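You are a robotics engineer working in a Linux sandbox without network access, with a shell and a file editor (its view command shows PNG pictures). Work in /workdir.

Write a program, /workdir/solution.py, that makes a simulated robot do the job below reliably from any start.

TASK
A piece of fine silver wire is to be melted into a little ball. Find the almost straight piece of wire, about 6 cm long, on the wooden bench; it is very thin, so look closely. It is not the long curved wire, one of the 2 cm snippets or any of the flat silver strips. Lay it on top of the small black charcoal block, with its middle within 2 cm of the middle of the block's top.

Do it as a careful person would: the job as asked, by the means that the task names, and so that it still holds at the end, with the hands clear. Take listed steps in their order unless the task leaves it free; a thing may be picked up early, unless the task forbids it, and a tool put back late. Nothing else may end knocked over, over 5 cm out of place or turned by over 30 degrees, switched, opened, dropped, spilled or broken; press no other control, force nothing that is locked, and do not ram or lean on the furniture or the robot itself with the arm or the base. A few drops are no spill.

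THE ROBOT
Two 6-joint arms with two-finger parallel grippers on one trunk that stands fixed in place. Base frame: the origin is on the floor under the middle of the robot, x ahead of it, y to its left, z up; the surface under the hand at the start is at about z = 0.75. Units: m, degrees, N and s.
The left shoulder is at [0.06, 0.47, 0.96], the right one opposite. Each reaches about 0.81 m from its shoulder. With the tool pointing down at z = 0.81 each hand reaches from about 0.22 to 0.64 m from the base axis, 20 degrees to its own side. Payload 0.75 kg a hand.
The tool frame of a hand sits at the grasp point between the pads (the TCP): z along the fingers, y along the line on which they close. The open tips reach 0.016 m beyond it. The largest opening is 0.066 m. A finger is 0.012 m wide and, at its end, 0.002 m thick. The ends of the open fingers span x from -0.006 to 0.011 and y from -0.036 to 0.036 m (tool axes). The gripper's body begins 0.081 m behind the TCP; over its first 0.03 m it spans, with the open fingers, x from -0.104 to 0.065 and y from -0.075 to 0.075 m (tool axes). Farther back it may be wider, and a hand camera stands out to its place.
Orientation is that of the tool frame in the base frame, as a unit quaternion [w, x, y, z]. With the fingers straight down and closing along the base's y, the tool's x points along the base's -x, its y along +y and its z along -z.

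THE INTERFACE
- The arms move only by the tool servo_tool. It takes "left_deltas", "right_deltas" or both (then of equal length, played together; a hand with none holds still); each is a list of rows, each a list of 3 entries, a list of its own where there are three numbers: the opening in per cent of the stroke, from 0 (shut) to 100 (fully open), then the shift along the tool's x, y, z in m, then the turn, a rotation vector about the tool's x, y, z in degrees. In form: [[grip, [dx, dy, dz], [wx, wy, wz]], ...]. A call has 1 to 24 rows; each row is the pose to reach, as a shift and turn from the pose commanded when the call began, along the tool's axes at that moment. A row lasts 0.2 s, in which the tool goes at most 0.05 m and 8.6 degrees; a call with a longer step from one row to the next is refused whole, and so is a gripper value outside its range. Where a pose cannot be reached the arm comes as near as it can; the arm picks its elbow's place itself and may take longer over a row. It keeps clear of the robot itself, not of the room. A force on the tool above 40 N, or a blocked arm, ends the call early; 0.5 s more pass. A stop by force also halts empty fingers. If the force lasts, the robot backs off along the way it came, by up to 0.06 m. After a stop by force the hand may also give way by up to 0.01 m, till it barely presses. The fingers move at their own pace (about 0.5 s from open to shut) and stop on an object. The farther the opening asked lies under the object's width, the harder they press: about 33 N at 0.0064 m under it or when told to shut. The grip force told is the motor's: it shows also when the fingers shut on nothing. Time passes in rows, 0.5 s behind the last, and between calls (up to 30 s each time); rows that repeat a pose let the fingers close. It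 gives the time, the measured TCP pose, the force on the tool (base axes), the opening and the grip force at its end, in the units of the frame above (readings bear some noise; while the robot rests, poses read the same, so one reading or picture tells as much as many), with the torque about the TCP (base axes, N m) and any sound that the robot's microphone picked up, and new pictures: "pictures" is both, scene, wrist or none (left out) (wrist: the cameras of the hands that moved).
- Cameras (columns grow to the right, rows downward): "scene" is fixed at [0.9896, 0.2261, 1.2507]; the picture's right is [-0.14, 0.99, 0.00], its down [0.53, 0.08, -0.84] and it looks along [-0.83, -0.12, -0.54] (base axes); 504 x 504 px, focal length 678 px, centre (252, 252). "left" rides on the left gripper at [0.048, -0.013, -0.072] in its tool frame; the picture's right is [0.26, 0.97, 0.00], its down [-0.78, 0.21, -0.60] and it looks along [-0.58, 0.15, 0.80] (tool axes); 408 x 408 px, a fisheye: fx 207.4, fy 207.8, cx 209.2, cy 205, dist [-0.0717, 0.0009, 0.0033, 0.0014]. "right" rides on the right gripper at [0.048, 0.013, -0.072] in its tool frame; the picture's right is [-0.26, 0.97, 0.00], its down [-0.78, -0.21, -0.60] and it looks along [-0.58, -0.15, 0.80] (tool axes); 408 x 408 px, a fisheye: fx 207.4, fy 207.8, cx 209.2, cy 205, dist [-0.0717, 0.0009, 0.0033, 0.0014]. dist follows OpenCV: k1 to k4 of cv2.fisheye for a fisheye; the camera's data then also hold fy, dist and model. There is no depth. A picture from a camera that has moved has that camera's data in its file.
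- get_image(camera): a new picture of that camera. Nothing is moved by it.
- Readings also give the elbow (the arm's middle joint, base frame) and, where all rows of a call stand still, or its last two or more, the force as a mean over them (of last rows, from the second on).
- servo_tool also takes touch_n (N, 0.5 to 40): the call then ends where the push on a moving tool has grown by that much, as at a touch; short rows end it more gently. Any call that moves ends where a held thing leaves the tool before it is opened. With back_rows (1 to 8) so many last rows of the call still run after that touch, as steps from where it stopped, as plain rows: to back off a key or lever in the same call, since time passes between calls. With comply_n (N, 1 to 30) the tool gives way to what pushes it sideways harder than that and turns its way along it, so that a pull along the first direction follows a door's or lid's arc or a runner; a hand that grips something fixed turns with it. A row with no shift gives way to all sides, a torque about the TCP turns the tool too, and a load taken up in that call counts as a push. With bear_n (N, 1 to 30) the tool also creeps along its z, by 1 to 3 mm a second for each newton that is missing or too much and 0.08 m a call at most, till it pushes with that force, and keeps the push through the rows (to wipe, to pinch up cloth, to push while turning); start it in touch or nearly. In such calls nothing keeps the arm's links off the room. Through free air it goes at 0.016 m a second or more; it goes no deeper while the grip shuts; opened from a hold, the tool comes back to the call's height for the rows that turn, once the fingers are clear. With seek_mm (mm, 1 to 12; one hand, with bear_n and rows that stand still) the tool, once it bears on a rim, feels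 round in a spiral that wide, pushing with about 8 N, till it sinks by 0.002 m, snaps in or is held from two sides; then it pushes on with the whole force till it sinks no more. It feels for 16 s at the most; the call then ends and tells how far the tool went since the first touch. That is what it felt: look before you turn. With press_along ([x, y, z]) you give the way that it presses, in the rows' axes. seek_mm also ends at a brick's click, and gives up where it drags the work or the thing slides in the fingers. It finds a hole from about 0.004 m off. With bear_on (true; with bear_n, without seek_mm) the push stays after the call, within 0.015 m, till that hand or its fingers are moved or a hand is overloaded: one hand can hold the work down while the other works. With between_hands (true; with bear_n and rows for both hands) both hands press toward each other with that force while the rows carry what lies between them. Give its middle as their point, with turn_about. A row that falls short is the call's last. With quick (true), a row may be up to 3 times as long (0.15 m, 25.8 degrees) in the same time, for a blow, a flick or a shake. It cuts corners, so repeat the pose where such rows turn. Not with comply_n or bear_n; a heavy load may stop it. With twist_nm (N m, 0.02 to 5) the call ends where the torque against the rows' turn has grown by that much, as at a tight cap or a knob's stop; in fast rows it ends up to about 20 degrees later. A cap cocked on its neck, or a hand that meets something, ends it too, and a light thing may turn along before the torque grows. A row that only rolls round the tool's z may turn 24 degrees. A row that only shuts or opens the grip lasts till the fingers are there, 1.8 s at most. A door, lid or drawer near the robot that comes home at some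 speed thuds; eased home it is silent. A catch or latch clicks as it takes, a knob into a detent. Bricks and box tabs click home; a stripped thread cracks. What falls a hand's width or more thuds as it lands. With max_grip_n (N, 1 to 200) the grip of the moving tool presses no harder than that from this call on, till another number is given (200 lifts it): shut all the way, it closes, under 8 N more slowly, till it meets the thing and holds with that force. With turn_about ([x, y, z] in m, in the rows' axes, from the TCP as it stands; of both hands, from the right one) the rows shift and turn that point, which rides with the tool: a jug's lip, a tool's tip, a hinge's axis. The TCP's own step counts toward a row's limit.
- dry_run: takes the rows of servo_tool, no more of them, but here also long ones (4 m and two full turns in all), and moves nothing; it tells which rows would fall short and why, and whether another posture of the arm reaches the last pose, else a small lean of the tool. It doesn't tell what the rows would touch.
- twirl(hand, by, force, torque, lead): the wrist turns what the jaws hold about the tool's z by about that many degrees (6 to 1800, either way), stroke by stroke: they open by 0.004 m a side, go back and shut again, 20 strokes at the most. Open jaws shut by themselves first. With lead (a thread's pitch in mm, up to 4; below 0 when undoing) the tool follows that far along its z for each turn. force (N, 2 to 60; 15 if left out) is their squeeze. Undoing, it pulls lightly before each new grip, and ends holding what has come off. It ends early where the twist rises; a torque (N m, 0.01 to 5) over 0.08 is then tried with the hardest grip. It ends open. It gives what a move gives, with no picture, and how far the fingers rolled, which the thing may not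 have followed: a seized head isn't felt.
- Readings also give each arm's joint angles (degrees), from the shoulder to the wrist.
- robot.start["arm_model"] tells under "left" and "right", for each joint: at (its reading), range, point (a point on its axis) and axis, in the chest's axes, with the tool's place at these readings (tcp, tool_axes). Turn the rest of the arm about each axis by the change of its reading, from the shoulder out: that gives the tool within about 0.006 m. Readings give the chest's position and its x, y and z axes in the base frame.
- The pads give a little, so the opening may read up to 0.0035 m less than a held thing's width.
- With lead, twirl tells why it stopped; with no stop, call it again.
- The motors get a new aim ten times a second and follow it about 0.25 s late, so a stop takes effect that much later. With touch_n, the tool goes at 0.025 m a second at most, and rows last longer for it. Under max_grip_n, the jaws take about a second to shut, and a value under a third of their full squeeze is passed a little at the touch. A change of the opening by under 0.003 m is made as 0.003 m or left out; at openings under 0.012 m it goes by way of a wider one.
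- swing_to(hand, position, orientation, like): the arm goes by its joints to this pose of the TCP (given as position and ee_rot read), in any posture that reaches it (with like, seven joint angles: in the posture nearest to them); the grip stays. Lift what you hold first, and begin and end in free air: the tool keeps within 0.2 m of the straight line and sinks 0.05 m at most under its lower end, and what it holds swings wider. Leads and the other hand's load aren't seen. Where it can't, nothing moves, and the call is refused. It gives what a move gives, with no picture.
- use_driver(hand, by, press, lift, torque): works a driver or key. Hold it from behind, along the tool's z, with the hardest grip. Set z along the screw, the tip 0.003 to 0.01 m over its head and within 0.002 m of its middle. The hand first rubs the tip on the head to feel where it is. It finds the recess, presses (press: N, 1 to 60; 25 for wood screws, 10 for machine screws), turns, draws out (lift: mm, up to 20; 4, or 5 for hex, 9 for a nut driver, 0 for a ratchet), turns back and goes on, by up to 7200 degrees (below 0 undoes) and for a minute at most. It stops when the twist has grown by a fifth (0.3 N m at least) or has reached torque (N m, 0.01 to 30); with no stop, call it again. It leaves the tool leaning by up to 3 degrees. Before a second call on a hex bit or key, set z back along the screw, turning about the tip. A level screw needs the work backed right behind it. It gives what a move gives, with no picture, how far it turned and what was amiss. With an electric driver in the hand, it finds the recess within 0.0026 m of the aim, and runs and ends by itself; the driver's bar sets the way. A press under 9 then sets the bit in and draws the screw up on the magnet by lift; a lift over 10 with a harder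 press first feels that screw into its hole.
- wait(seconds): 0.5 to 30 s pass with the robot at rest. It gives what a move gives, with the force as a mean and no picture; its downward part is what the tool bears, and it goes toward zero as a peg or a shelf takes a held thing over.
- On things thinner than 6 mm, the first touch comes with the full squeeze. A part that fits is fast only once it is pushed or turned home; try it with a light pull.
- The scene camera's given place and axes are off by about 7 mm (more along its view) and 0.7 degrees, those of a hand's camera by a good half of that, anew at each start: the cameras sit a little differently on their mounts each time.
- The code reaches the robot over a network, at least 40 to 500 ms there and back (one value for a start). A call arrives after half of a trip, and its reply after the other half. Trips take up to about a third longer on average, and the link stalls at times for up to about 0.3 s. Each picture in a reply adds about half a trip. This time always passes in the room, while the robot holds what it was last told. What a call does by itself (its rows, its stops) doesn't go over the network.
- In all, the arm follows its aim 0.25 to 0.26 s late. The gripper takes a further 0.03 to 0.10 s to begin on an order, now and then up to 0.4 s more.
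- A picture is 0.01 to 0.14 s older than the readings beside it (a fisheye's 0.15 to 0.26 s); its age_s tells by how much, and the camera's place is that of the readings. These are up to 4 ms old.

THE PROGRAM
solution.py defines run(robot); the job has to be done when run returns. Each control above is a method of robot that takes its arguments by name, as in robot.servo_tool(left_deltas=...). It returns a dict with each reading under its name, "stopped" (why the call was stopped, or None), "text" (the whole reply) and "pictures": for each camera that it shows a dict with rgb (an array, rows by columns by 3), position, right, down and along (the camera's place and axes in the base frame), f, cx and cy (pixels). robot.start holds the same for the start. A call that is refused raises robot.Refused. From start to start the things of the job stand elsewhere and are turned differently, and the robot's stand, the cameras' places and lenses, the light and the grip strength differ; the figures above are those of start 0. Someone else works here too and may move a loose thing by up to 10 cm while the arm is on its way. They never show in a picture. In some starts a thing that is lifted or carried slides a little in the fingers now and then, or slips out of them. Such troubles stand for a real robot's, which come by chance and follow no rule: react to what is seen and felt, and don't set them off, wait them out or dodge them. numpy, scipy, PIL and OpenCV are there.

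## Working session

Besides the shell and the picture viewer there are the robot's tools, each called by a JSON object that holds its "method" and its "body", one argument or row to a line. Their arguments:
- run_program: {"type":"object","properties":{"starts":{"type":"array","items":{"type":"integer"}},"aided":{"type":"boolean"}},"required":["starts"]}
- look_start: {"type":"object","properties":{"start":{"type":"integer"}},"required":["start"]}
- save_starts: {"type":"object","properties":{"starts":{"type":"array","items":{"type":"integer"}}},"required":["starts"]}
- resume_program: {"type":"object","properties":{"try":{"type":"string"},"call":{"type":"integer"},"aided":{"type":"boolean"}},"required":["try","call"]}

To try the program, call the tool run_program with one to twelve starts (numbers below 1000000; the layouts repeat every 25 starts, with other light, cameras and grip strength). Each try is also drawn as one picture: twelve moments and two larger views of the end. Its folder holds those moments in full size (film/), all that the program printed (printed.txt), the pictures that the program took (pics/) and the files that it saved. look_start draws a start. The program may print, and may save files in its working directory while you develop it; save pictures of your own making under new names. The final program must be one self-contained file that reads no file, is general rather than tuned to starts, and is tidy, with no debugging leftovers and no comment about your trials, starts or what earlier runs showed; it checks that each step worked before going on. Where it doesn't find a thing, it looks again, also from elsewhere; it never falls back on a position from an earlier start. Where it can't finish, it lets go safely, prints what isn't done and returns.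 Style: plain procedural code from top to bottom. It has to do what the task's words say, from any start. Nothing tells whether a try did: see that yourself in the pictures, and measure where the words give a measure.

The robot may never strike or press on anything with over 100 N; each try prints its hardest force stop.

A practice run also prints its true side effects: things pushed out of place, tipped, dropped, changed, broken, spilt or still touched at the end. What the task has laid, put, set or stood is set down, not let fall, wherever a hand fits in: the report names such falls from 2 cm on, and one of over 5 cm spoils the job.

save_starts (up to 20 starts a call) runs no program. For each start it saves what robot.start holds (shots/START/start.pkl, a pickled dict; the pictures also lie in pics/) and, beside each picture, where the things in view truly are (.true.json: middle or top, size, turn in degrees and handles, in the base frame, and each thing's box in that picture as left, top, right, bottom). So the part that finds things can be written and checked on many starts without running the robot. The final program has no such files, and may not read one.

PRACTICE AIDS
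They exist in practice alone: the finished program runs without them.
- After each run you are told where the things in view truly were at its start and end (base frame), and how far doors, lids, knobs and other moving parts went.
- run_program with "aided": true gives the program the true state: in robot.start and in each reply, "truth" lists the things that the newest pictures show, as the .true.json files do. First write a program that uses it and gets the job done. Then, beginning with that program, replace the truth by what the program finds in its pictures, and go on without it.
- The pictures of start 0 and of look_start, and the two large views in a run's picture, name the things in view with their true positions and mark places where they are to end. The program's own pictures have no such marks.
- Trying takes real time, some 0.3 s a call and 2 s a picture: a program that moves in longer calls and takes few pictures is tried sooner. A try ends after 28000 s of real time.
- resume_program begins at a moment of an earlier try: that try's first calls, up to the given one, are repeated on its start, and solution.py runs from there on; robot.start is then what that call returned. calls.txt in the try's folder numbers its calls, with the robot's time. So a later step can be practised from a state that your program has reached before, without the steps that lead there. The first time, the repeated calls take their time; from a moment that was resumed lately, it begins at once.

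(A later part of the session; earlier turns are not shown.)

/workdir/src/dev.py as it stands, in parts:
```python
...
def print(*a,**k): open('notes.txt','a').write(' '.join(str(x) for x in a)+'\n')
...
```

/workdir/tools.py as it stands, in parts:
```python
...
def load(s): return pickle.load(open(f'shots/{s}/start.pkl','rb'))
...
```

{"method": "run_program", "body": {
  "starts": [17,42,67,22,47,84,109,18],
  "aided": true
}}

```text
start 17: the program ran to its end; ended at 332 s after 166 calls; force stops 0; side effects: none; picture: runs/062_start17/film.png
truly, at the start (base frame, m): short silver wire middle [0.393, 0.029, 0.751], turned -90.0 degrees; charcoal block middle [0.614, 0.194, 0.76], turned 53.0 degrees; third hand jaw middle [0.58, 0.389, 0.826], turned to -0.0 degrees (shut 0.0, open 10.0); torch igniter button middle [0.585, -0.025, 0.897], slid to -0.0 (shut 0.0, open 0.005); third hand arm middle [0.59, 0.351, 0.818], turned to 0.0 degrees (shut -25.0, open 50.0); torch gas knob middle [0.585, -0.05, 0.875], turned to 0.0 degrees (shut 0.0, open 120.0); brass tweezers arm middle [0.439, 0.277, 0.755], turned to -0.0 degrees (shut 0.0, open 4.0); short silver offcut middle [0.394, 0.278, 0.75], turned -90.0 degrees; long silver offcut middle [0.38, 0.281, 0.75], turned -90.0 degrees; brass tweezers middle [0.44, 0.271, 0.755], turned 46.0 degrees; soldering block middle [0.409, 0.506, 0.786], turned -69.0 degrees; third hand swivel middle [0.61, 0.321, 0.818], turned to 0.0 degrees (shut -80.0, open 80.0); silver bezel strip middle [0.328, 0.254, 0.751], turned -90.0 degrees; soldering pick middle [0.434, 0.227, 0.754], turned 43.0 degrees; soldering board middle [0.451, 0.515, 0.771], turned -90.0 degrees; first silver bezel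 strip bend middle [0.336, 0.236, 0.75], turned to 0.0 degrees (shut 0.0, open 80.0)
truly, at the end (base frame, m): short silver wire middle [0.614, 0.196, 0.77], turned 53.0 degrees; charcoal block middle [0.614, 0.194, 0.76], turned 53.0 degrees; lilac case lid middle [0.728, 0.146, 0.822], turned to -0.0 degrees (shut 0.0, open 105.0); third hand swivel middle [0.61, 0.321, 0.818], turned to 0.0 degrees (shut -80.0, open 80.0); torch igniter button middle [0.585, -0.025, 0.897], slid to -0.0 (shut 0.0, open 0.005); third hand arm middle [0.59, 0.351, 0.818], turned to 0.0 degrees (shut -25.0, open 50.0); silver star plate middle [0.487, 0.226, 0.75], turned -90.0 degrees; silver star plate middle [0.47, 0.165, 0.75], turned -90.0 degrees; lilac case middle [0.729, 0.146, 0.784], turned -90.0 degrees; torch gas knob middle [0.585, -0.05, 0.875], turned to 0.0 degrees (shut 0.0, open 120.0); silver star plate middle [0.464, 0.193, 0.75], turned -90.0 degrees; butane blowtorch middle [0.585, -0.009, 0.821], turned -90.0 degrees; third hand stand middle [0.611, 0.322, 0.781], turned -90.0 degrees; steel heat shield middle [0.712, 0.295, 0.785], turned -90.0 degrees; third hand jaw middle [0.58, 0.389, 0.826], turned to -0.0 degrees (shut 0.0, open 10.0); soldering pick middle [0.434, 0.227, 0.754], turned 43.0 degrees
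truly, parts that move: third hand jaw turns from 0 (shut) to 10 (open) degrees: -0 at the start, -0 to -0 on the way, -0 at the end; torch igniter button slides from 0 (shut) to 5 (open) mm: -0 at the start, -0 to -0 on the way, -0 at the end; third hand arm turns from -25 (shut) to 50 (open) degrees: 0 at the start, 0 to 0 on the way, 0 at the end; torch gas knob turns from 0 (shut) to 120 (open) degrees: 0 at the start, 0 to 0 on the way, 0 at the end; brass tweezers arm turns from 0 (shut) to 4 (open) degrees: -0 at the start, -0 to -0 on the way, -0 at the end; third hand swivel turns from -80 (shut) to 80 (open) degrees: 0 at the start, 0 to 0 on the way, 0 at the end; first silver bezel strip bend turns from 0 (shut) to 80 (open) degrees: 0 at the start, 0 to 0 on the way, 0 at the end; second silver bezel strip bend turns from 0 (shut) to 80 (open) degrees: 0 at the start, 0 to 0 on the way, 0 at the end
Done: the wire lies on the charcoal block.

start 42: the program ran to its end; ended at 587 s after 333 calls; force stops 0; side effects: wire short on the floor; wire short was dropped, not set down; picture: runs/062_start42/film.png
truly, at the start (base frame, m): charcoal block middle [0.614, 0.194, 0.76], turned 53.0 degrees; brass tweezers middle [0.44, 0.271, 0.755], turned 46.0 degrees; soldering pick middle [0.434, 0.227, 0.754], turned 43.0 degrees; brass tweezers arm middle [0.439, 0.277, 0.755], turned to -0.0 degrees (shut 0.0, open 4.0); short silver offcut middle [0.394, 0.278, 0.75], turned -90.0 degrees; long silver offcut middle [0.38, 0.281, 0.75], turned -90.0 degrees; fourth silver bezel strip bend middle [0.358, 0.191, 0.752], turned to 0.0 degrees (shut 0.0, open 80.0); third silver bezel strip bend middle [0.352, 0.204, 0.751], turned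 to 0.0 degrees (shut 0.0, open 80.0); second silver bezel strip bend middle [0.345, 0.22, 0.75], turned to 0.0 degrees (shut 0.0, open 80.0); first silver bezel strip bend middle [0.336, 0.236, 0.75], turned to 0.0 degrees (shut 0.0, open 80.0); silver star plate middle [0.464, 0.193, 0.75], turned -90.0 degrees; silver bezel strip middle [0.328, 0.254, 0.751], turned -90.0 degrees; silver star plate middle [0.487, 0.226, 0.75], turned -90.0 degrees; torch igniter button middle [0.585, -0.025, 0.897], slid to -0.0 (shut 0.0, open 0.005); torch gas knob middle [0.585, -0.05, 0.875], turned to 0.0 degrees (shut 0.0, open 120.0); silver star plate middle [0.47, 0.165, 0.75], turned -90.0 degrees
truly, at the end (base frame, m): charcoal block middle [0.614, 0.194, 0.76], turned 53.0 degrees; torch igniter button middle [0.585, -0.025, 0.897], slid to -0.0 (shut 0.0, open 0.005); torch gas knob middle [0.585, -0.05, 0.875], turned to 0.0 degrees (shut 0.0, open 120.0); butane blowtorch middle [0.585, -0.009, 0.821], turned -90.0 degrees; lilac case lid middle [0.728, 0.146, 0.822], turned to -0.0 degrees (shut 0.0, open 105.0); red stone middle [0.475, 0.164, 0.752], turned -60.0 degrees; white stone middle [0.47, 0.163, 0.751], turned -90.0 degrees; silver star plate middle [0.47, 0.165, 0.75], turned -90.0 degrees; blue stone middle [0.469, 0.165, 0.751], turned -90.0 degrees; thin silver offcut middle [0.447, 0.136, 0.75], turned -90.0 degrees; silver star plate middle [0.464, 0.193, 0.75], turned -90.0 degrees; lilac case middle [0.729, 0.146, 0.784], turned -90.0 degrees; silver star plate middle [0.487, 0.226, 0.75], turned -90.0 degrees; third hand swivel middle [0.61, 0.321, 0.818], turned to 0.0 degrees (shut -80.0, open 80.0); first long silver wire bend middle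 [0.418, 0.114, 0.75], turned to -0.0 degrees (shut 0.0, open 80.0); long silver wire middle [0.403, 0.146, 0.75], turned -90.0 degrees
truly, parts that move: brass tweezers arm turns from 0 (shut) to 4 (open) degrees: -0 at the start, -0 to -0 on the way, -0 at the end; fourth silver bezel strip bend turns from 0 (shut) to 80 (open) degrees: 0 at the start, 0 to 0 on the way, 0 at the end; third silver bezel strip bend turns from 0 (shut) to 80 (open) degrees: 0 at the start, 0 to 0 on the way, 0 at the end; second silver bezel strip bend turns from 0 (shut) to 80 (open) degrees: 0 at the start, 0 to 0 on the way, 0 at the end; first silver bezel strip bend turns from 0 (shut) to 80 (open) degrees: 0 at the start, 0 to 0 on the way, 0 at the end; torch igniter button slides from 0 (shut) to 5 (open) mm: -0 at the start, -0 to -0 on the way, -0 at the end; torch gas knob turns from 0 (shut) to 120 (open) degrees: 0 at the start, 0 to 0 on the way, 0 at the end; third hand arm turns from -25 (shut) to 50 (open) degrees: 0 at the start, 0 to 0 on the way, 0 at the end
Not done: the wire is not seen to lie on the block; the short wire and the block were not both found on the bench

start 67: the program ran to its end; ended at 320 s after 183 calls; force stops 0; side effects: none; picture: runs/062_start67/film.png
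truly, at the start (base frame, m): short silver wire middle [0.393, 0.029, 0.751], turned -90.0 degrees; charcoal block middle [0.614, 0.194, 0.76], turned 53.0 degrees; torch igniter button middle [0.585, -0.025, 0.897], slid to -0.0 (shut 0.0, open 0.005); torch gas knob middle [0.585, -0.05, 0.875], turned to 0.0 degrees (shut 0.0, open 120.0); narrow silver ring middle [0.515, -0.13, 0.756], turned -90.0 degrees; butane blowtorch middle [0.585, -0.009, 0.821], turned -90.0 degrees; blackened silver ring middle [0.51, -0.162, 0.757], turned -90.0 degrees; wide silver ring middle [0.56, -0.13, 0.76], turned -90.0 degrees; felt tray middle [0.54, -0.18, 0.756], turned -90.0 degrees; silver sheet middle [0.514, -0.22, 0.754], turned -84.0 degrees; steel bench block middle [0.35, -0.25, 0.76], turned -86.0 degrees; silver ingot middle [0.56, -0.18, 0.76], turned -10.0 degrees; silver disc middle [0.563, -0.225, 0.755], turned -90.0 degrees; brass tweezers arm middle [0.439, 0.277, 0.755], turned to -0.0 degrees (shut 0.0, open 4.0); brass tweezers middle [0.44, 0.271, 0.755], turned 46.0 degrees; short silver offcut middle [0.394, 0.278, 0.75], turned -90.0 degrees
truly, at the end (base frame, m): short silver wire middle [0.617, 0.193, 0.77], turned 67.0 degrees; charcoal block middle [0.614, 0.194, 0.76], turned 53.0 degrees; lilac case lid middle [0.728, 0.146, 0.822], turned to -0.0 degrees (shut 0.0, open 105.0); torch igniter button middle [0.585, -0.025, 0.897], slid to -0.0 (shut 0.0, open 0.005); third hand swivel middle [0.61, 0.321, 0.818], turned to 0.0 degrees (shut -80.0, open 80.0); third hand arm middle [0.59, 0.351, 0.818], turned to 0.0 degrees (shut -25.0, open 50.0); lilac case middle [0.729, 0.146, 0.784], turned -90.0 degrees; torch gas knob middle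 [0.585, -0.05, 0.875], turned to 0.0 degrees (shut 0.0, open 120.0); pink stone middle [0.489, 0.225, 0.752], turned -90.0 degrees; silver star plate middle [0.487, 0.226, 0.75], turned -90.0 degrees; silver star plate middle [0.47, 0.165, 0.75], turned -90.0 degrees; butane blowtorch middle [0.585, -0.009, 0.821], turned -90.0 degrees; silver star plate middle [0.464, 0.193, 0.75], turned -90.0 degrees; steel heat shield middle [0.712, 0.295, 0.785], turned -90.0 degrees; third hand stand middle [0.611, 0.322, 0.781], turned -90.0 degrees; thin silver offcut middle [0.447, 0.136, 0.75], turned -90.0 degrees
truly, parts that move: torch igniter button slides from 0 (shut) to 5 (open) mm: -0 at the start, -0 to -0 on the way, -0 at the end; torch gas knob turns from 0 (shut) to 120 (open) degrees: 0 at the start, 0 to 0 on the way, 0 at the end; brass tweezers arm turns from 0 (shut) to 4 (open) degrees: -0 at the start, -0 to -0 on the way, -0 at the end; third hand jaw turns from 0 (shut) to 10 (open) degrees: -0 at the start, -0 to -0 on the way, -0 at the end; third hand arm turns from -25 (shut) to 50 (open) degrees: 0 at the start, 0 to 0 on the way, 0 at the end; first silver bezel strip bend turns from 0 (shut) to 80 (open) degrees: 0 at the start, 0 to 0 on the way, 0 at the end; second silver bezel strip bend turns from 0 (shut) to 80 (open) degrees: 0 at the start, 0 to 0 on the way, 0 at the end; third silver bezel strip bend turns from 0 (shut) to 80 (open) degrees: 0 at the start, 0 to 0 on the way, 0 at the end
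Done: the wire lies on the charcoal block.

start 22: the program ran to its end; ended at 1109 s after 700 calls; force stops 12, the hardest at 40 N; side effects: none; picture: runs/062_start22/film.png
truly, at the start (base frame, m): short silver wire middle [0.514, 0.208, 0.75], turned -90.0 degrees; charcoal block middle [0.458, 0.131, 0.76], turned -42.0 degrees; long silver offcut middle [0.38, 0.331, 0.75], turned -90.0 degrees; short silver offcut middle [0.394, 0.328, 0.75], turned -90.0 degrees; silver bezel strip middle [0.328, 0.304, 0.751], turned -90.0 degrees; brass tweezers middle [0.44, 0.321, 0.755], turned 46.0 degrees; brass tweezers arm middle [0.439, 0.327, 0.755], turned to -0.0 degrees (shut 0.0, open 4.0); first silver bezel strip bend middle [0.336, 0.286, 0.75], turned to 0.0 degrees (shut 0.0, open 80.0); second silver bezel strip bend middle [0.345, 0.27, 0.75], turned to 0.0 degrees (shut 0.0, open 80.0); third silver bezel strip bend middle [0.352, 0.254, 0.751], turned to 0.0 degrees (shut 0.0, open 80.0); soldering pick middle [0.434, 0.277, 0.754], turned 43.0 degrees; fourth silver bezel strip bend middle [0.358, 0.241, 0.752], turned to 0.0 degrees (shut 0.0, open 80.0); silver star plate middle [0.487, 0.276, 0.75], turned -90.0 degrees; silver star plate middle [0.464, 0.243, 0.75], turned -90.0 degrees; third hand jaw middle [0.58, 0.439, 0.826], turned to -0.0 degrees (shut 0.0, open 10.0); steel bench block middle [0.35, -0.2, 0.76], turned -86.0 degrees
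truly, at the end (base frame, m): short silver wire middle [0.447, 0.023, 0.75], turned -176.0 degrees; charcoal block middle [0.458, 0.131, 0.76], turned -42.0 degrees; torch igniter button middle [0.585, 0.025, 0.897], slid to -0.0 (shut 0.0, open 0.005); torch gas knob middle [0.585, 0.0, 0.875], turned to 0.0 degrees (shut 0.0, open 120.0); butane blowtorch middle [0.585, 0.041, 0.821], turned -90.0 degrees; third long silver wire bend middle [0.394, 0.1, 0.75], turned to -0.0 degrees (shut 0.0, open 80.0); second long silver wire bend middle [0.415, 0.129, 0.75], turned to -0.0 degrees (shut 0.0, open 80.0); narrow silver ring middle [0.515, -0.08, 0.756], turned -90.0 degrees; thin silver offcut middle [0.447, 0.186, 0.75], turned -90.0 degrees; blackened silver ring middle [0.51, -0.112, 0.757], turned -90.0 degrees; wide silver ring middle [0.56, -0.08, 0.76], turned -90.0 degrees; silver star plate middle [0.47, 0.215, 0.75], turned -90.0 degrees; felt tray middle [0.54, -0.13, 0.756], turned -90.0 degrees; silver ingot middle [0.56, -0.13, 0.76], turned -10.0 degrees; silver star plate middle [0.464, 0.243, 0.75], turned -90.0 degrees; silver sheet middle [0.514, -0.17, 0.754], turned -84.0 degrees
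truly, parts that move: brass tweezers arm turns from 0 (shut) to 4 (open) degrees: -0 at the start, -0 to -0 on the way, -0 at the end; first silver bezel strip bend turns from 0 (shut) to 80 (open) degrees: 0 at the start, 0 to 0 on the way, 0 at the end; second silver bezel strip bend turns from 0 (shut) to 80 (open) degrees: 0 at the start, 0 to 0 on the way, 0 at the end; third silver bezel strip bend turns from 0 (shut) to 80 (open) degrees: 0 at the start, 0 to 0 on the way, 0 at the end; fourth silver bezel strip bend turns from 0 (shut) to 80 (open) degrees: 0 at the start, 0 to 0 on the way, 0 at the end; third hand jaw turns from 0 (shut) to 10 (open) degrees: -0 at the start, -0 to -0 on the way, -0 at the end; torch igniter button slides from 0 (shut) to 5 (open) mm: -0 at the start, -0 to -0 on the way, -0 at the end; torch gas knob turns from 0 (shut) to 120 (open) degrees: 0 at the start, 0 to 0 on the way, 0 at the end
Not done: the wire is not seen to lie on the block; practice run cut short

start 47: the program ran to its end; ended at 1175 s after 700 calls; force stops 0; side effects: none; picture: runs/062_start47/film.png
truly, at the start (base frame, m): short silver wire middle [0.514, 0.209, 0.75], turned -90.0 degrees; charcoal block middle [0.458, 0.131, 0.76], turned -42.0 degrees; third hand jaw middle [0.58, 0.439, 0.826], turned to -0.0 degrees (shut 0.0, open 10.0); third hand arm middle [0.59, 0.401, 0.818], turned to 0.0 degrees (shut -25.0, open 50.0); third hand swivel middle [0.61, 0.371, 0.818], turned to 0.0 degrees (shut -80.0, open 80.0); brass tweezers arm middle [0.439, 0.327, 0.755], turned to -0.0 degrees (shut 0.0, open 4.0); brass tweezers middle [0.44, 0.321, 0.755], turned 46.0 degrees; short silver offcut middle [0.394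, 0.328, 0.75], turned -90.0 degrees; long silver offcut middle [0.38, 0.331, 0.75], turned -90.0 degrees; silver star plate middle [0.486, 0.276, 0.75], turned -90.0 degrees; third long silver wire bend middle [0.394, 0.1, 0.75], turned to -0.0 degrees (shut 0.0, open 80.0); soldering pick middle [0.434, 0.277, 0.754], turned 43.0 degrees; third hand stand middle [0.61, 0.372, 0.781], turned -90.0 degrees; silver star plate middle [0.464, 0.244, 0.75], turned -90.0 degrees; steel bench block middle [0.35, -0.2, 0.76], turned -86.0 degrees; soldering block middle [0.408, 0.556, 0.786], turned -69.0 degrees
truly, at the end (base frame, m): short silver wire middle [0.496, 0.05, 0.75], turned -130.0 degrees; charcoal block middle [0.458, 0.131, 0.76], turned -42.0 degrees; butane blowtorch middle [0.585, 0.041, 0.821], turned -90.0 degrees; narrow silver ring middle [0.515, -0.08, 0.756], turned -90.0 degrees; wide silver ring middle [0.56, -0.08, 0.76], turned -90.0 degrees; thin silver offcut middle [0.447, 0.186, 0.75], turned -90.0 degrees; blackened silver ring middle [0.51, -0.112, 0.757], turned -90.0 degrees; silver star plate middle [0.47, 0.215, 0.75], turned -90.0 degrees; long silver wire middle [0.403, 0.196, 0.75], turned -90.0 degrees; silver ingot middle [0.56, -0.13, 0.76], turned -10.0 degrees; felt tray middle [0.54, -0.13, 0.756], turned -90.0 degrees; silver star plate middle [0.464, 0.244, 0.75], turned -90.0 degrees; lilac case lid middle [0.728, 0.197, 0.822], turned to -0.0 degrees (shut 0.0, open 105.0); silver star plate middle [0.486, 0.276, 0.75], turned -90.0 degrees; soldering pick middle [0.434, 0.277, 0.754], turned 43.0 degrees; silver sheet middle [0.514, -0.17, 0.754], turned -84.0 degrees
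truly, parts that move: third hand jaw turns from 0 (shut) to 10 (open) degrees: -0 at the start, -0 to -0 on the way, -0 at the end; third hand arm turns from -25 (shut) to 50 (open) degrees: 0 at the start, 0 to 0 on the way, 0 at the end; third hand swivel turns from -80 (shut) to 80 (open) degrees: 0 at the start, 0 to 0 on the way, 0 at the end; brass tweezers arm turns from 0 (shut) to 4 (open) degrees: -0 at the start, -0 to -0 on the way, -0 at the end; third long silver wire bend turns from 0 (shut) to 80 (open) degrees: -0 at the start, -0 to -0 on the way, -0 at the end; first silver bezel strip bend turns from 0 (shut) to 80 (open) degrees: 0 at the start, 0 to 0 on the way, 0 at the end; second silver bezel strip bend turns from 0 (shut) to 80 (open) degrees: 0 at the start, 0 to 0 on the way, 0 at the end; torch igniter button slides from 0 (shut) to 5 (open) mm: -0 at the start, -0 to -0 on the way, -0 at the end
Not done: the wire is not seen to lie on the block; practice run cut short

start 84: the program ran to its end; ended at 882 s after 437 calls; force stops 0; side effects: none; picture: runs/062_start84/film.png
truly, at the start (base frame, m): short silver wire middle [0.52, 0.036, 0.75], turned -90.0 degrees; charcoal block middle [0.595, 0.082, 0.76], turned -176.0 degrees; third hand arm middle [0.59, 0.351, 0.818], turned to 0.0 degrees (shut -25.0, open 50.0); third hand jaw middle [0.58, 0.389, 0.826], turned to -0.0 degrees (shut 0.0, open 10.0); third hand swivel middle [0.61, 0.321, 0.818], turned to 0.0 degrees (shut -80.0, open 80.0); brass tweezers arm middle [0.439, 0.277, 0.755], turned to -0.0 degrees (shut 0.0, open 4.0); brass tweezers middle [0.44, 0.271, 0.755], turned 46.0 degrees; silver star plate middle [0.486, 0.226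, 0.75], turned -90.0 degrees; short silver offcut middle [0.394, 0.278, 0.75], turned -90.0 degrees; soldering pick middle [0.434, 0.227, 0.754], turned 43.0 degrees; long silver offcut middle [0.38, 0.281, 0.75], turned -90.0 degrees; silver star plate middle [0.464, 0.194, 0.75], turned -90.0 degrees; third hand stand middle [0.61, 0.322, 0.781], turned -90.0 degrees; silver star plate middle [0.47, 0.165, 0.75], turned -90.0 degrees; torch igniter button middle [0.585, -0.025, 0.897], slid to -0.0 (shut 0.0, open 0.005); torch gas knob middle [0.585, -0.05, 0.875], turned to 0.0 degrees (shut 0.0, open 120.0)
truly, at the end (base frame, m): short silver wire middle [0.594, 0.083, 0.77], turned -16.0 degrees; charcoal block middle [0.595, 0.082, 0.76], turned -176.0 degrees; torch igniter button middle [0.585, -0.025, 0.897], slid to -0.0 (shut 0.0, open 0.005); lilac case lid middle [0.728, 0.147, 0.822], turned to -0.0 degrees (shut 0.0, open 105.0); torch gas knob middle [0.585, -0.05, 0.875], turned to 0.0 degrees (shut 0.0, open 120.0); butane blowtorch middle [0.585, -0.009, 0.821], turned -90.0 degrees; lilac case middle [0.728, 0.147, 0.784], turned -90.0 degrees; silver star plate middle [0.47, 0.165, 0.75], turned -90.0 degrees; thin silver offcut middle [0.447, 0.136, 0.75], turned -90.0 degrees; silver star plate middle [0.464, 0.194, 0.75], turned -90.0 degrees; silver star plate middle [0.486, 0.226, 0.75], turned -90.0 degrees; third hand stand middle [0.61, 0.322, 0.781], turned -90.0 degrees; soldering pick middle [0.434, 0.227, 0.754], turned 43.0 degrees; wide silver ring middle [0.56, -0.13, 0.76], turned -90.0 degrees; steel bench block middle [0.35, -0.25, 0.76], turned -86.0 degrees; butane can middle [0.77, -0.15, 0.833], turned -90.0 degrees
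truly, parts that move: third hand arm turns from -25 (shut) to 50 (open) degrees: 0 at the start, 0 to 0 on the way, 0 at the end; third hand jaw turns from 0 (shut) to 10 (open) degrees: -0 at the start, -0 to -0 on the way, -0 at the end; third hand swivel turns from -80 (shut) to 80 (open) degrees: 0 at the start, 0 to 0 on the way, 0 at the end; brass tweezers arm turns from 0 (shut) to 4 (open) degrees: -0 at the start, -0 to -0 on the way, -0 at the end; torch igniter button slides from 0 (shut) to 5 (open) mm: -0 at the start, -0 to -0 on the way, -0 at the end; torch gas knob turns from 0 (shut) to 120 (open) degrees: 0 at the start, 0 to 0 on the way, 0 at the end; first silver bezel strip bend turns from 0 (shut) to 80 (open) degrees: 0 at the start, 0 to 0 on the way, 0 at the end; second silver bezel strip bend turns from 0 (shut) to 80 (open) degrees: 0 at the start, 0 to 0 on the way, 0 at the end
Done: the wire lies on the charcoal block.

start 109: the program ran to its end; ended at 547 s after 329 calls; force stops 4, the hardest at 40 N; side effects: none; picture: runs/062_start109/film.png
truly, at the start (base frame, m): short silver wire middle [0.52, 0.035, 0.75], turned -90.0 degrees; charcoal block middle [0.595, 0.082, 0.76], turned -176.0 degrees; brass tweezers arm middle [0.439, 0.277, 0.755], turned to -0.0 degrees (shut 0.0, open 4.0); brass tweezers middle [0.44, 0.271, 0.755], turned 46.0 degrees; short silver offcut middle [0.394, 0.278, 0.75], turned -90.0 degrees; long silver offcut middle [0.38, 0.281, 0.75], turned -90.0 degrees; soldering pick middle [0.434, 0.227, 0.754], turned 43.0 degrees; silver star plate middle [0.487, 0.226, 0.75], turned -90.0 degrees; third hand arm middle [0.59, 0.351, 0.818], turned to 0.0 degrees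 (shut -25.0, open 50.0); silver star plate middle [0.464, 0.193, 0.75], turned -90.0 degrees; first silver bezel strip bend middle [0.336, 0.236, 0.75], turned to 0.0 degrees (shut 0.0, open 80.0); silver bezel strip middle [0.328, 0.254, 0.751], turned -90.0 degrees; third hand jaw middle [0.58, 0.389, 0.826], turned to -0.0 degrees (shut 0.0, open 10.0); second silver bezel strip bend middle [0.345, 0.22, 0.75], turned to 0.0 degrees (shut 0.0, open 80.0); third silver bezel strip bend middle [0.352, 0.204, 0.751], turned to 0.0 degrees (shut 0.0, open 80.0); fourth silver bezel strip bend middle [0.358, 0.191, 0.752], turned to 0.0 degrees (shut 0.0, open 80.0)
truly, at the end (base frame, m): short silver wire middle [0.593, 0.083, 0.77], turned 13.0 degrees; charcoal block middle [0.595, 0.082, 0.76], turned -176.0 degrees; lilac case lid middle [0.728, 0.146, 0.822], turned to -0.0 degrees (shut 0.0, open 105.0); torch gas knob middle [0.585, -0.05, 0.875], turned to 0.0 degrees (shut 0.0, open 120.0); butane blowtorch middle [0.585, -0.009, 0.821], turned -90.0 degrees; lilac case middle [0.729, 0.146, 0.784], turned -90.0 degrees; red stone middle [0.475, 0.164, 0.752], turned -60.0 degrees; silver star plate middle [0.47, 0.165, 0.75], turned -90.0 degrees; steel heat shield middle [0.712, 0.295, 0.785], turned -90.0 degrees; opal stone middle [0.468, 0.187, 0.751], turned -90.0 degrees; pink stone middle [0.489, 0.225, 0.752], turned -90.0 degrees; purple stone middle [0.466, 0.192, 0.752], turned -90.0 degrees; opal stone middle [0.468, 0.198, 0.751], turned -90.0 degrees; silver star plate middle [0.487, 0.226, 0.75], turned -90.0 degrees; silver star plate middle [0.464, 0.193, 0.75], turned -90.0 degrees; thin silver offcut middle [0.447, 0.136, 0.75], turned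 -90.0 degrees
truly, parts that move: brass tweezers arm turns from 0 (shut) to 4 (open) degrees: -0 at the start, -0 to -0 on the way, -0 at the end; third hand arm turns from -25 (shut) to 50 (open) degrees: 0 at the start, 0 to 0 on the way, 0 at the end; first silver bezel strip bend turns from 0 (shut) to 80 (open) degrees: 0 at the start, 0 to 0 on the way, 0 at the end; third hand jaw turns from 0 (shut) to 10 (open) degrees: -0 at the start, -0 to -0 on the way, -0 at the end; second silver bezel strip bend turns from 0 (shut) to 80 (open) degrees: 0 at the start, 0 to 0 on the way, 0 at the end; third silver bezel strip bend turns from 0 (shut) to 80 (open) degrees: 0 at the start, 0 to 0 on the way, 0 at the end; fourth silver bezel strip bend turns from 0 (shut) to 80 (open) degrees: 0 at the start, 0 to 0 on the way, 0 at the end; torch igniter button slides from 0 (shut) to 5 (open) mm: -0 at the start, -0 to -0 on the way, -0 at the end
Done: the wire lies on the charcoal block.

start 18: the program ran to its end; ended at 319 s after 198 calls; force stops 0; side effects: none; picture: runs/062_start18/film.png
truly, at the start (base frame, m): short silver wire middle [0.448, 0.058, 0.75], turned -90.0 degrees; charcoal block middle [0.62, 0.153, 0.76], turned -93.0 degrees; soldering pick middle [0.434, 0.277, 0.754], turned 43.0 degrees; silver star plate middle [0.464, 0.244, 0.75], turned -90.0 degrees; brass tweezers middle [0.44, 0.321, 0.755], turned 46.0 degrees; silver star plate middle [0.47, 0.215, 0.75], turned -90.0 degrees; brass tweezers arm middle [0.439, 0.327, 0.755], turned to -0.0 degrees (shut 0.0, open 4.0); silver star plate middle [0.486, 0.276, 0.75], turned -90.0 degrees; thin silver offcut middle [0.447, 0.186, 0.75], turned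 -90.0 degrees; fourth silver bezel strip bend middle [0.358, 0.241, 0.752], turned to 0.0 degrees (shut 0.0, open 80.0); third silver bezel strip bend middle [0.352, 0.254, 0.751], turned to 0.0 degrees (shut 0.0, open 80.0); short silver offcut middle [0.394, 0.328, 0.75], turned -90.0 degrees; second silver bezel strip bend middle [0.345, 0.27, 0.75], turned to 0.0 degrees (shut 0.0, open 80.0); long silver offcut middle [0.38, 0.331, 0.75], turned -90.0 degrees; first silver bezel strip bend middle [0.336, 0.286, 0.75], turned to 0.0 degrees (shut 0.0, open 80.0); silver bezel strip middle [0.328, 0.304, 0.751], turned -90.0 degrees
truly, at the end (base frame, m): short silver wire middle [0.619, 0.154, 0.77], turned 39.0 degrees; charcoal block middle [0.62, 0.153, 0.76], turned -93.0 degrees; torch igniter button middle [0.585, 0.025, 0.897], slid to -0.0 (shut 0.0, open 0.005); torch gas knob middle [0.585, 0.0, 0.875], turned to 0.0 degrees (shut 0.0, open 120.0); butane blowtorch middle [0.585, 0.041, 0.821], turned -90.0 degrees; lilac case lid middle [0.728, 0.197, 0.822], turned to -0.0 degrees (shut 0.0, open 105.0); lilac case middle [0.728, 0.197, 0.784], turned -90.0 degrees; silver star plate middle [0.47, 0.215, 0.75], turned -90.0 degrees; thin silver offcut middle [0.447, 0.186, 0.75], turned -90.0 degrees; silver star plate middle [0.464, 0.244, 0.75], turned -90.0 degrees; silver star plate middle [0.486, 0.276, 0.75], turned -90.0 degrees; second long silver wire bend middle [0.415, 0.129, 0.75], turned to -0.0 degrees (shut 0.0, open 80.0); first long silver wire bend middle [0.417, 0.164, 0.75], turned to -0.0 degrees (shut 0.0, open 80.0); wide silver ring middle [0.56, -0.08, 0.76], turned -90.0 degrees; steel heat shield middle [0.711, 0.345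, 0.785], turned -90.0 degrees; soldering pick middle [0.434, 0.277, 0.754], turned 43.0 degrees
truly, parts that move: brass tweezers arm turns from 0 (shut) to 4 (open) degrees: -0 at the start, -0 to -0 on the way, -0 at the end; fourth silver bezel strip bend turns from 0 (shut) to 80 (open) degrees: 0 at the start, 0 to 0 on the way, 0 at the end; third silver bezel strip bend turns from 0 (shut) to 80 (open) degrees: 0 at the start, 0 to 0 on the way, 0 at the end; second silver bezel strip bend turns from 0 (shut) to 80 (open) degrees: 0 at the start, 0 to 0 on the way, 0 at the end; first silver bezel strip bend turns from 0 (shut) to 80 (open) degrees: 0 at the start, 0 to 0 on the way, 0 at the end; torch igniter button slides from 0 (shut) to 5 (open) mm: -0 at the start, -0 to -0 on the way, -0 at the end; torch gas knob turns from 0 (shut) to 120 (open) degrees: 0 at the start, 0 to 0 on the way, 0 at the end; third long silver wire bend turns from 0 (shut) to 80 (open) degrees: -0 at the start, -0 to -0 on the way, -0 at the end
Done: the wire lies on the charcoal block.
```

```bash
cd /workdir; cat st.py; head -12 runs/062_start42/notes.txt | cut -c1-200; head -9 runs/062_start17/notes.txt | cut -c1-200;  head -9 runs/062_start67/notes.txt | cut -c1-200; python3 st.py 062_start42 | cut -c1-170
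```

```text
# st.py run : one line per stroke: plan and what the wire then did
import re,sys
ls=open(f'runs/{sys.argv[1]}/notes.txt').read().split('\n'); last=None; pend=None; n=0; bl=[]
for l in ls:
    m=re.match(r'\s+look\d* \[(-?\d+), (-?\d+)\] (-?\d+) (-?\d) score (\S+)',l)
    if m: last=m.groups(); n+=1; continue
    m=re.match(r'\s+block free (\S+) same (\S+)',l)
    if m:
        if float(m[2])<0.85: print('   ',l.strip())
        continue
    if not l: continue
    if pend: print(pend,'=>',last and '%s,%s %s s%s %s'%last,'L%d'%n if n>1 else ''); pend=None
    m=re.match(r'stroke grip (\d+) tool (\S+) lean (\d+) r (\S+) w (\S+) q (\d+) land (\w+) (\[.*?\]) to (\[.*?\]) (\S+)',l); n=0
    if m: g=m.groups(); pend=('g%s t%s l%s %s%s to %s %s'%(g[0],g[1],g[2],'' if g[6]=='True' else 'FAIL',g[7],g[8][1:-1],g[9])).replace(', ',',')
    else: print(re.sub(r'\.0\b','',l.replace(', ',','))[:110])
tips [ 5.2 -2.3  9.9] 0.4
survey 8 block [618, 194, 750] 50 0.38 torch 18 [[592, -29]] [599, 24] edge 248
guesses 0.76[391, 26] 0.40[585, 231] 0.37[379, 279] 0.36[450, 126]
  look [392, 25] -66 1 score 0.83 miss [2, 1] 2 truth ([393, 29, 751], -90.0, 9)
  block free 0.72 same 1.00
  look [391, 26] -67 1 score 0.75 miss [-2, 0] -2 truth ([393, 29, 751], -90.0, 9)
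stroke grip 52 tool -67 lean 6 r 0.545 w 0.553 q 54 land True [1, -1, 3] to [369, 17] -67 strain 0.0 sag [-1, 0]
  block free 0.74 same 1.00
  look [364, 13] -68 1 score 0.90 miss [0, 3] 0 truth ([366, 18, 750], -91.0, 0)
stroke grip 52 tool -158 lean 1 r 0.541 w 0.541 q 51 land True [1, 0, 3] to [364, 12] -45 strain 0.0 sag [-1, 0]
  block free 0.72 same 1.00
  look [365, 13] -49 1 score 0.89 miss [0, 2] 5 truth ([368, 19, 750], -73.0, 0)
tips [ 5.9 -3.  15.5] 0.5
survey 8 block [611, 191, 750] 50 0.4 torch 18 [[583, -28]] [580, 25] edge 245
guesses 0.77[387, 23] 0.60[684, 136] 0.47[296, -22] 0.46[304, 247]
  look [387, 24] -66 1 score 0.81 miss [0, 0] -1 truth ([393, 29, 751], -90.0, 9)
  block free 0.12 same 1.00
  look [386, 25] -67 1 score 0.80 miss [-2, 0] -2 truth ([393, 29, 751], -90.0, 9)
stroke grip 52 tool -68 lean 6 r 0.545 w 0.555 q 55 land True [0, -1, 2] to [364, 16] -67 strain 0.0 sag [-1, 0]
  block free 0.13 same 1.00
  look [369, 18] -58 1 score 0.94 miss [2, 6] 8 truth ([375, 22, 750], -81.0, 0)
tips [ 0.3 -2.  14.7] 0.1
survey 8 block [616, 194, 750] 50 0.44 torch 18 [[589, -25]] [591, 27] edge 250
guesses 0.71[393, 25] 0.42[373, -55] 0.42[665, 20] 0.37[622, -59]
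  look [393, 24] -65 1 score 0.82 miss [1, 0] 0 truth ([393, 29, 751], -90.0, 9)
  block free 0.11 same 1.00
  look [392, 27] -66 1 score 0.61 miss [-3, 0] -1 truth ([393, 29, 751], -90.0, 9)
  block free 0.11 same 1.00
  look [392, 25] -66 1 score 0.67 miss [2, -1] 0 truth ([393, 29, 751], -90.0, 9)
  block free 0.11 same 0.99
tips [ 5.2 -2.3  9.9] 0.4
survey 8 block [618,194,750] 50 0.38 torch 18 [[592,-29]] [599,24] edge 248
guesses 0.76[391,26] 0.40[585,231] 0.37[379,279] 0.36[450,126]
g52 t-67 l6 [1,-1,3] to 369,17 -67 => 364,13 -68 s1 0.90 
g52 t-158 l1 [1,0,3] to 364,12 -45 => 365,13 -49 s1 0.89 
g52 t-139 l0 [-2,0,2] to 364,12 -22 => 364,15 -33 s1 0.93 
g52 t-123 l1 [1,-1,2] to 328,33 -15 => 328,35 -17 s1 0.79 
g52 t-108 l0 [0,-1,2] to 289,36 0 => 289,39 -2 s1 0.85 
g0 t-92 l0 [1,0,2] to 258,40 -2 => 257,45 -3 s1 0.59 
pinch 0 25.9 ([190,255,405],11,88)
gripped [1,0,-7] overhang 20
  in hand 0.07 change [-42,4,6] -2 at [274,41,790] ([-232,489,0],110,0)
  in hand 0.07 change [-40,7,6] 36 at [279,32,790] ([-232,489,0],110,0)
down [0,-1,-1] ([-232,489,0],110,0)
loose 0.0045 ([-232,489,0],110,0)
survey 8 block [618,194,750] 50 0.37 torch 15 [[592,-27]] [596,25] edge 248
guesses 0.46[372,-70] 0.46[623,-55] 0.41[586,93] 0.28[253,95]
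survey 8 block [619,198,750] 55 0.39 torch 222 [[596,-25]] [596,-25] edge 248
guesses 0.53[469,331] 0.29[372,-87] 0.29[480,272] 0.29[588,84]
survey 8 block [617,195,750] 55 0.34 torch 21 [[591,-29]] [600,23] edge 248
guesses 0.42[585,229] 0.40[379,281] 0.34[307,256] 0.33[588,85]
Not done: the short wire and the block were not both found on the bench
```

```bash
cd /workdir; python3 st.py 062_start22 | cut -c1-170; grep -c . runs/062_start22/notes.txt; grep STOP runs/062_start22/notes.txt runs/062_start109/notes.txt
```

```text
tips [ 6.8 -1.4 14.1] 0.9
survey 8 block [459,132,750] -40 0.68 torch 15 [[586,31]] [586,84] edge 251
guesses 0.74[511,212] 0.49[301,36] 0.45[380,328] 0.38[271,87]
g52 t24 l1 [2,0,1] to 520,195 -82 => 519,197 -83 s1 0.79 
g52 t7 l1 [2,2,1] to 520,153 -98 => 522,152 -99 s1 0.80 
    block free 0.02 same 0.68
g52 t170 l2 [0,0,1] to 519,119 -105 => 522,121 -102 s1 0.65 
g0 t167 l16 [0,2,2] to 513,90 -102 => 515,91 -102 s1 0.61 
g0 t169 l24 [0,2,2] to 506,60 -102 => 508,61 -99 s1 0.78 
g0 t173 l32 [-1,0,2] to 502,48 -99 => 505,51 -103 s1 0.87 L3
    block free 0.25 same 0.05
g0 t-168 l16 [0,-1,1] to 500,44 -103 => 504,50 -104 s1 0.86 
    block free 0.25 same 0.17
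g0 t-169 l16 [-2,0,2] to 500,44 -104 => 504,48 -108 s1 0.79 
    block free 0.24 same -0.08
g0 t-173 l24 [0,2,1] to 499,43 -108 => 506,44 -107 s1 0.77 
    block free 0.28 same -0.23
g0 t-172 l24 [-1,-1,0] to 505,52 -107 => 504,48 -125 s-1 0.41 L3
    block free 0.17 same 0.41
    block free 0.52 same -0.21
g0 t171 l33 [-1,3,2] to 482,22 -125 => 483,22 -122 s-1 0.79 L3
g0 t173 l16 [0,3,1] to 462,-6 -122 => 483,22 -122 s-1 0.79 
STOPPED 221 stopped in row 5 (left hand): the force on the tool passed its limit a
    block free 0.32 same 0.21
    block free 0.29 same 0.45
g0 t-178 l16 [2,0,0] to 494,46 -113 => 492,44 -123 s-1 0.76 L4
    block free 0.56 same -0.34
g0 t172 l24 [-1,2,2] to 471,19 -123 => 474,19 -125 s-1 0.82 
g0 t170 l16 [-2,1,1] to 459,2 -125 => 462,1 -118 s1 0.84 
g0 t177 l16 [1,0,2] to 464,12 -118 => 461,5 -117 s1 0.69 
g0 t177 l16 [1,2,1] to 462,13 -117 => 463,13 -125 s-1 0.65 
g0 t170 l8 [0,1,2] to 473,32 -125 => 466,16 -118 s1 0.84 
g0 t178 l16 [-2,2,1] to 452,-3 -118 => 455,4 -122 s-1 0.55 L3
    block free 0.30 same 0.37
g0 t173 l16 [0,3,1] to 463,23 -122 => 456,4 -115 s1 0.78 
    block free 0.29 same 0.68
g0 t180 l16 [-1,0,1] to 465,32 -115 => 465,24 -110 s1 0.88 
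g0 t-175 l8 [1,0,1] to 471,49 -110 => 462,30 -124 s-1 0.91 
g0 t172 l7 [-1,-1,1] to 455,24 -124 => 463,28 -114 s1 0.89 
g0 t-180 l8 [0,-1,2] to 471,50 -114 => 463,28 -126 s-1 0.92 
    block free 0.29 same 0.62
g0 t169 l7 [-2,-1,1] to 465,37 -126 => 464,30 -116 s1 0.84 L2
    block free 0.21 same 0.73
g0 t179 l8 [0,4,1] to 468,46 -116 => 465,36 -121 s1 0.83 
g0 t174 l8 [1,1,1] to 455,24 -121 => 463,32 -120 s1 0.86 
g0 t174 l7 [0,-2,1] to 455,24 -120 => 464,29 -119 s1 0.90 
g0 t176 l7 [0,-1,1] to 458,23 -119 => 464,28 -119 s1 0.87 
g0 t176 l8 [0,4,1] to 454,17 -119 => 456,17 -117 s1 0.83 
    block free 0.27 same 0.74
g0 t178 l16 [0,0,0] to 456,23 -117 => 456,19 -121 s1 0.91 
    block free 0.28 same 0.72
g0 t173 l16 [2,-2,1] to 450,14 -121 => 457,16 -120 s1 0.84 
g0 t175 l16 [0,0,1] to 449,9 -120 => 458,11 -119 s1 0.86 
g0 t176 l16 [-1,1,1] to 452,7 -119 => 458,10 -119 s1 0.88 
    block free 0.28 same 0.82
g0 t177 l17 [1,3,1] to 460,20 -119 => 460,9 -122 s1 0.85 
g0 t173 l17 [1,4,1] to 455,5 -122 => 462,6 -123 s1 0.79 
    block free 0.26 same 0.58
g0 t172 l16 [0,3,1] to 462,12 -123 => 462,8 -127 s1 0.80 L2
g52 t-38 l18 [0,0,2] to 442,23 -127 => 450,16 -126 s1 0.86 L2
    block free 0.35 same 0.67
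g0 t169 l9 [1,4,1] to 461,36 -126 => 454,25 -137 s-1 0.89 
g52 t-48 l3 FAIL[4,0,2] to 455,37 -135 => 454,25 -137 s-1 0.89 
STOPPED 605 stopped in row 7 (left hand): the force on the tool passed its limit a
STOPPED 613 stopped in row 7 (left hand): the force on the tool passed its limit a
STOPPED 614 stopped in row 7 (left hand): the force on the tool passed its limit a
STOPPED 615 stopped in row 7 (left hand): the force on the tool passed its limit a
g0 t153 l16 [0,2,1] to 440,13 -141 => 453,16 -151 s1 0.74 L6
STOPPED 650 stopped in row 6 (left hand): the force on the tool passed its limit a
g0 t-86 l8 FAIL[-1,0,5] to 421,-1 -151 => 453,16 -151 s1 0.65 
STOPPED 656 stopped in row 6 (left hand): the force on the tool passed its limit a
g0 t-86 l8 FAIL[-2,3,5] to 421,-1 -151 => 452,16 -150 s1 0.78 
STOPPED 664 stopped in row 4 (left hand): the force on the tool passed its limit a
STOPPED 665 stopped in row 4 (left hand): the force on the tool passed its limit a
g52 t-61 l12 [0,-1,2] to 442,34 -151 => 447,28 -152 s1 0.81 
STOPPED 679 stopped in row 4 (left hand): the force on the tool passed its limit a
g52 t-61 l2 FAIL[1,3,24] to 429,27 -163 => 446,28 -153 s1 0.87 
STOPPED 687 stopped in row 5 (left hand): the force on the tool passed its limit a
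g52 t-62 l4 FAIL[-2,10,27] to 429,27 -164 => 447,28 -153 s1 0.87 
STOPPED 693 stopped in row 5 (left hand): the force on the tool passed its limit a
g52 t-63 l3 FAIL[-1,4,10] to 427,27 -165 => 446,28 -153 s1 0.85 
Not done: practice run cut short
197
runs/062_start22/notes.txt:STOPPED 221 stopped in row 5 (left hand): the force on the tool passed its limit a
runs/062_start22/notes.txt:STOPPED 605 stopped in row 7 (left hand): the force on the tool passed its limit a
runs/062_start22/notes.txt:STOPPED 613 stopped in row 7 (left hand): the force on the tool passed its limit a
runs/062_start22/notes.txt:STOPPED 614 stopped in row 7 (left hand): the force on the tool passed its limit a
runs/062_start22/notes.txt:STOPPED 615 stopped in row 7 (left hand): the force on the tool passed its limit a
runs/062_start22/notes.txt:STOPPED 650 stopped in row 6 (left hand): the force on the tool passed its limit a
runs/062_start22/notes.txt:STOPPED 656 stopped in row 6 (left hand): the force on the tool passed its limit a
runs/062_start22/notes.txt:STOPPED 664 stopped in row 4 (left hand): the force on the tool passed its limit a
runs/062_start22/notes.txt:STOPPED 665 stopped in row 4 (left hand): the force on the tool passed its limit a
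runs/062_start22/notes.txt:STOPPED 679 stopped in row 4 (left hand): the force on the tool passed its limit a
runs/062_start22/notes.txt:STOPPED 687 stopped in row 5 (left hand): the force on the tool passed its limit a
runs/062_start22/notes.txt:STOPPED 693 stopped in row 5 (left hand): the force on the tool passed its limit a
runs/062_start109/notes.txt:STOPPED 77 stopped in row 3 (left hand): the force on the tool passed its limit a
runs/062_start109/notes.txt:STOPPED 102 stopped in row 3 (left hand): the force on the tool passed its limit a
runs/062_start109/notes.txt:STOPPED 123 stopped in row 3 (left hand): the force on the tool passed its limit a
runs/062_start109/notes.txt:STOPPED 141 stopped in row 3 (left hand): the force on the tool passed its limit a
```

```bash
cd /workdir; cat t4.py; grep -n "pinch" runs/062_start42/notes.txt; grep -n "max_grip" runs/062_start42/calls.txt | head -3 | cut -c1-100;  python3 - <<'E'
import pickle,numpy as np
L=pickle.load(open('runs/062_start42/log.pkl','rb'))
for i,r in enumerate(L[:190]):
    if i>128 and 'left_position' in r:
        w=[t for t in r.get('truth',[]) if t['name']=='short silver wire']
        print(i,np.round(np.array(r['left_position'])*1000).astype(int),r['left_finger_gap'],r['left_finger_force'],r['left_contact_force'],w and (w[0]['centre'],w[0]['yaw'],w[0]['tilt']),r.get('clock'))
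E
```

```text
exec(open('lab.py').read())
def show(run,a,b):
    L=load_run(run); tw=np.eye(3); sh=np.zeros(3)
    for i,r in enumerate(L[:b]):
        if 'view' in r:
            v=make_view(r['pictures']['left']); p,R,g,t=r['pose']; tip=p+R@t
            tw=r['view']['axes']@v['axes'].T; sh=r['view']['at']+tw@(tip-v['at'])-tip
            if i>=a: print(i,'look',np.round(sh*1000).astype(int),np.round((tip+sh)*1000-[0,0,750]).astype(int))
        elif r.get('left_position') is not None and i>=a:
            p,R=read_pose(r); P=p+R@t+sh; A=tw@R; w=wtruth(r); q=np.array(r['left_joint angles'])[JOINTS]
            print(i,'%.0f %.0f %.1f'%tuple(P*1000-[0,0,750]),'lv%.1f pt%.1f h%d'%(np.degrees(A[2,1]),np.degrees(A[2,0]),wrap(bearing(-A[:,0])+90,180)),'q %.1f %.1f %.1f'%(q[1],q[2],q[4]),'F%d'%np.linalg.norm(r['left_contact_force']),w and ('%d %d'%tuple(np.array(w['centre'][:2])*1000),int(w['yaw']),w['tilt']))
show(sys.argv[1],int(sys.argv[2]),int(sys.argv[3]))
25:pinch 0.0 25.9 ([190, 255, 405], 11.0, 88)
129 [260  42 800] 0.0659 0.0 [6.9, -15.1, -6.5] ([0.259, 0.05, 0.75], -25.0, 0) 231.8
130 [252  44 800] 0.0659 0.0 [7.4, -14.4, -7.1] ([0.259, 0.05, 0.75], -25.0, 0) 233.5
131 [244  47 800] 0.0659 0.1 [7.0, -13.7, -6.5] ([0.259, 0.05, 0.75], -25.0, 0) 235.5
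133 [232  52 776] 0.0122 0.0 [2.2, -2.9, 5.2] ([0.259, 0.05, 0.75], -25.0, 0) 238.7
134 [232  50 760] 0.0122 0.0 [-3.6, 8.9, 5.2] ([0.259, 0.05, 0.75], -25.0, 0) 240.8
135 [231  51 760] 0.0122 0.1 [6.9, -15.3, -7.0] ([0.259, 0.05, 0.75], -25.0, 0) 242.0
136 [232  52 761] 0.0 25.9 [5.9, -11.7, -6.6] ([0.19, 0.255, 0.405], 11.0, 88) 243.2
137 [232  54 777] 0.0 25.7 [4.7, -10.2, -8.5] ([-0.232, 0.489, 0.0], 110.0, 0) 244.9
138 [292  49 801] 0.0 25.4 [-9.7, 13.9, 2.2] ([-0.232, 0.489, 0.0], 110.0, 0) 247.3
140 [292  47 801] 0.0 25.3 [8.7, -12.7, -6.3] [] 250.2
142 [291  50 803] 0.0 25.6 [-7.2, 11.4, 2.3] [] 252.8
143 [292  48 771] 0.0 26.1 [-0.4, -0.2, 5.4] [] 255.5
144 [292  50 771] 0.0045 2.0 [2.4, -3.1, 9.6] [] 257.1
145 [291  49 784] 0.0038 0.0 [6.1, -8.2, -7.4] [] 259.0
146 [290  49 802] 0.0122 0.1 [2.5, -0.8, -8.9] [] 260.2
148 [249  52 802] 0.0656 0.0 [8.6, -15.2, -6.1] [] 269.4
150 [273  52 801] 0.0656 0.1 [-6.0, 10.7, 2.5] [] 272.1
152 [250  52 808] 0.0656 0.1 [8.4, -15.1, -5.2] [] 276.0
154 [251  51 800] 0.0656 0.1 [-5.6, 10.8, 2.8] [] 280.7
156 [272  52 802] 0.0656 0.0 [-9.1, 12.3, 2.0] [] 285.2
158 [249  50 808] 0.0656 0.1 [8.9, -15.6, -4.5] [] 294.9
160 [246  52 958] 0.0656 0.0 [0.4, 0.1, -6.9] [] 306.8
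161 [308  47 957] 0.0656 0.1 [-9.1, 13.5, -2.6] [] 309.2
162 [368  50 958] 0.0656 0.0 [-12.2, 14.6, -2.8] [] 311.5
163 [426  55 958] 0.0656 0.1 [-13.9, 14.6, -3.2] [] 314.1
165 [475  82 958] 0.0656 0.0 [-16.9, 15.7, -5.4] [] 316.4
166 [527 106 958] 0.0656 0.1 [-20.7, 16.2, -6.6] [] 317.4
167 [580 133 955] 0.0656 0.1 [6.5, -4.5, 5.2] [] 318.9
169 [544 167 954] 0.0656 0.1 [23.0, -15.0, 3.1] [] 320.9
170 [506 204 955] 0.0656 0.1 [18.0, -11.6, 0.2] [] 322.0
171 [472 242 953] 0.0656 0.0 [17.8, -8.9, 0.4] [] 323.6
173 [496 211 951] 0.0656 0.2 [-17.5, 10.8, -4.8] [] 325.8
174 [523 178 953] 0.0656 0.0 [-22.3, 14.1, -6.1] [] 326.8
175 [525 175 872] 0.0656 0.1 [3.1, -2.1, 5.3] [] 328.7
177 [501 121 874] 0.0656 0.0 [3.3, -2.2, 3.1] [] 331.0
178 [472  68 875] 0.0656 0.1 [-20.5, 19.7, -1.3] [] 332.9
180 [439  44 875] 0.0656 0.0 [-19.7, 21.5, -2.1] [] 335.2
181 [405  22 873] 0.0656 0.1 [-18.2, 24.2, -2.1] [] 336.2
182 [370   2 873] 0.0656 0.0 [-14.8, 21.2, -1.6] [] 337.7
184 [366  47 876] 0.0656 0.1 [14.7, -20.1, -0.9] [] 340.6
185 [357  96 878] 0.0656 0.1 [11.8, -15.6, -1.9] [] 342.9
187 [362 128 879] 0.0656 0.0 [11.9, -13.7, -3.3] [] 345.8
188 [370 162 878] 0.0656 0.0 [12.5, -11.6, -3.9] [] 347.7
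189 [374 197 874] 0.0656 0.0 [8.8, -8.0, -5.4] [] 350.0
```

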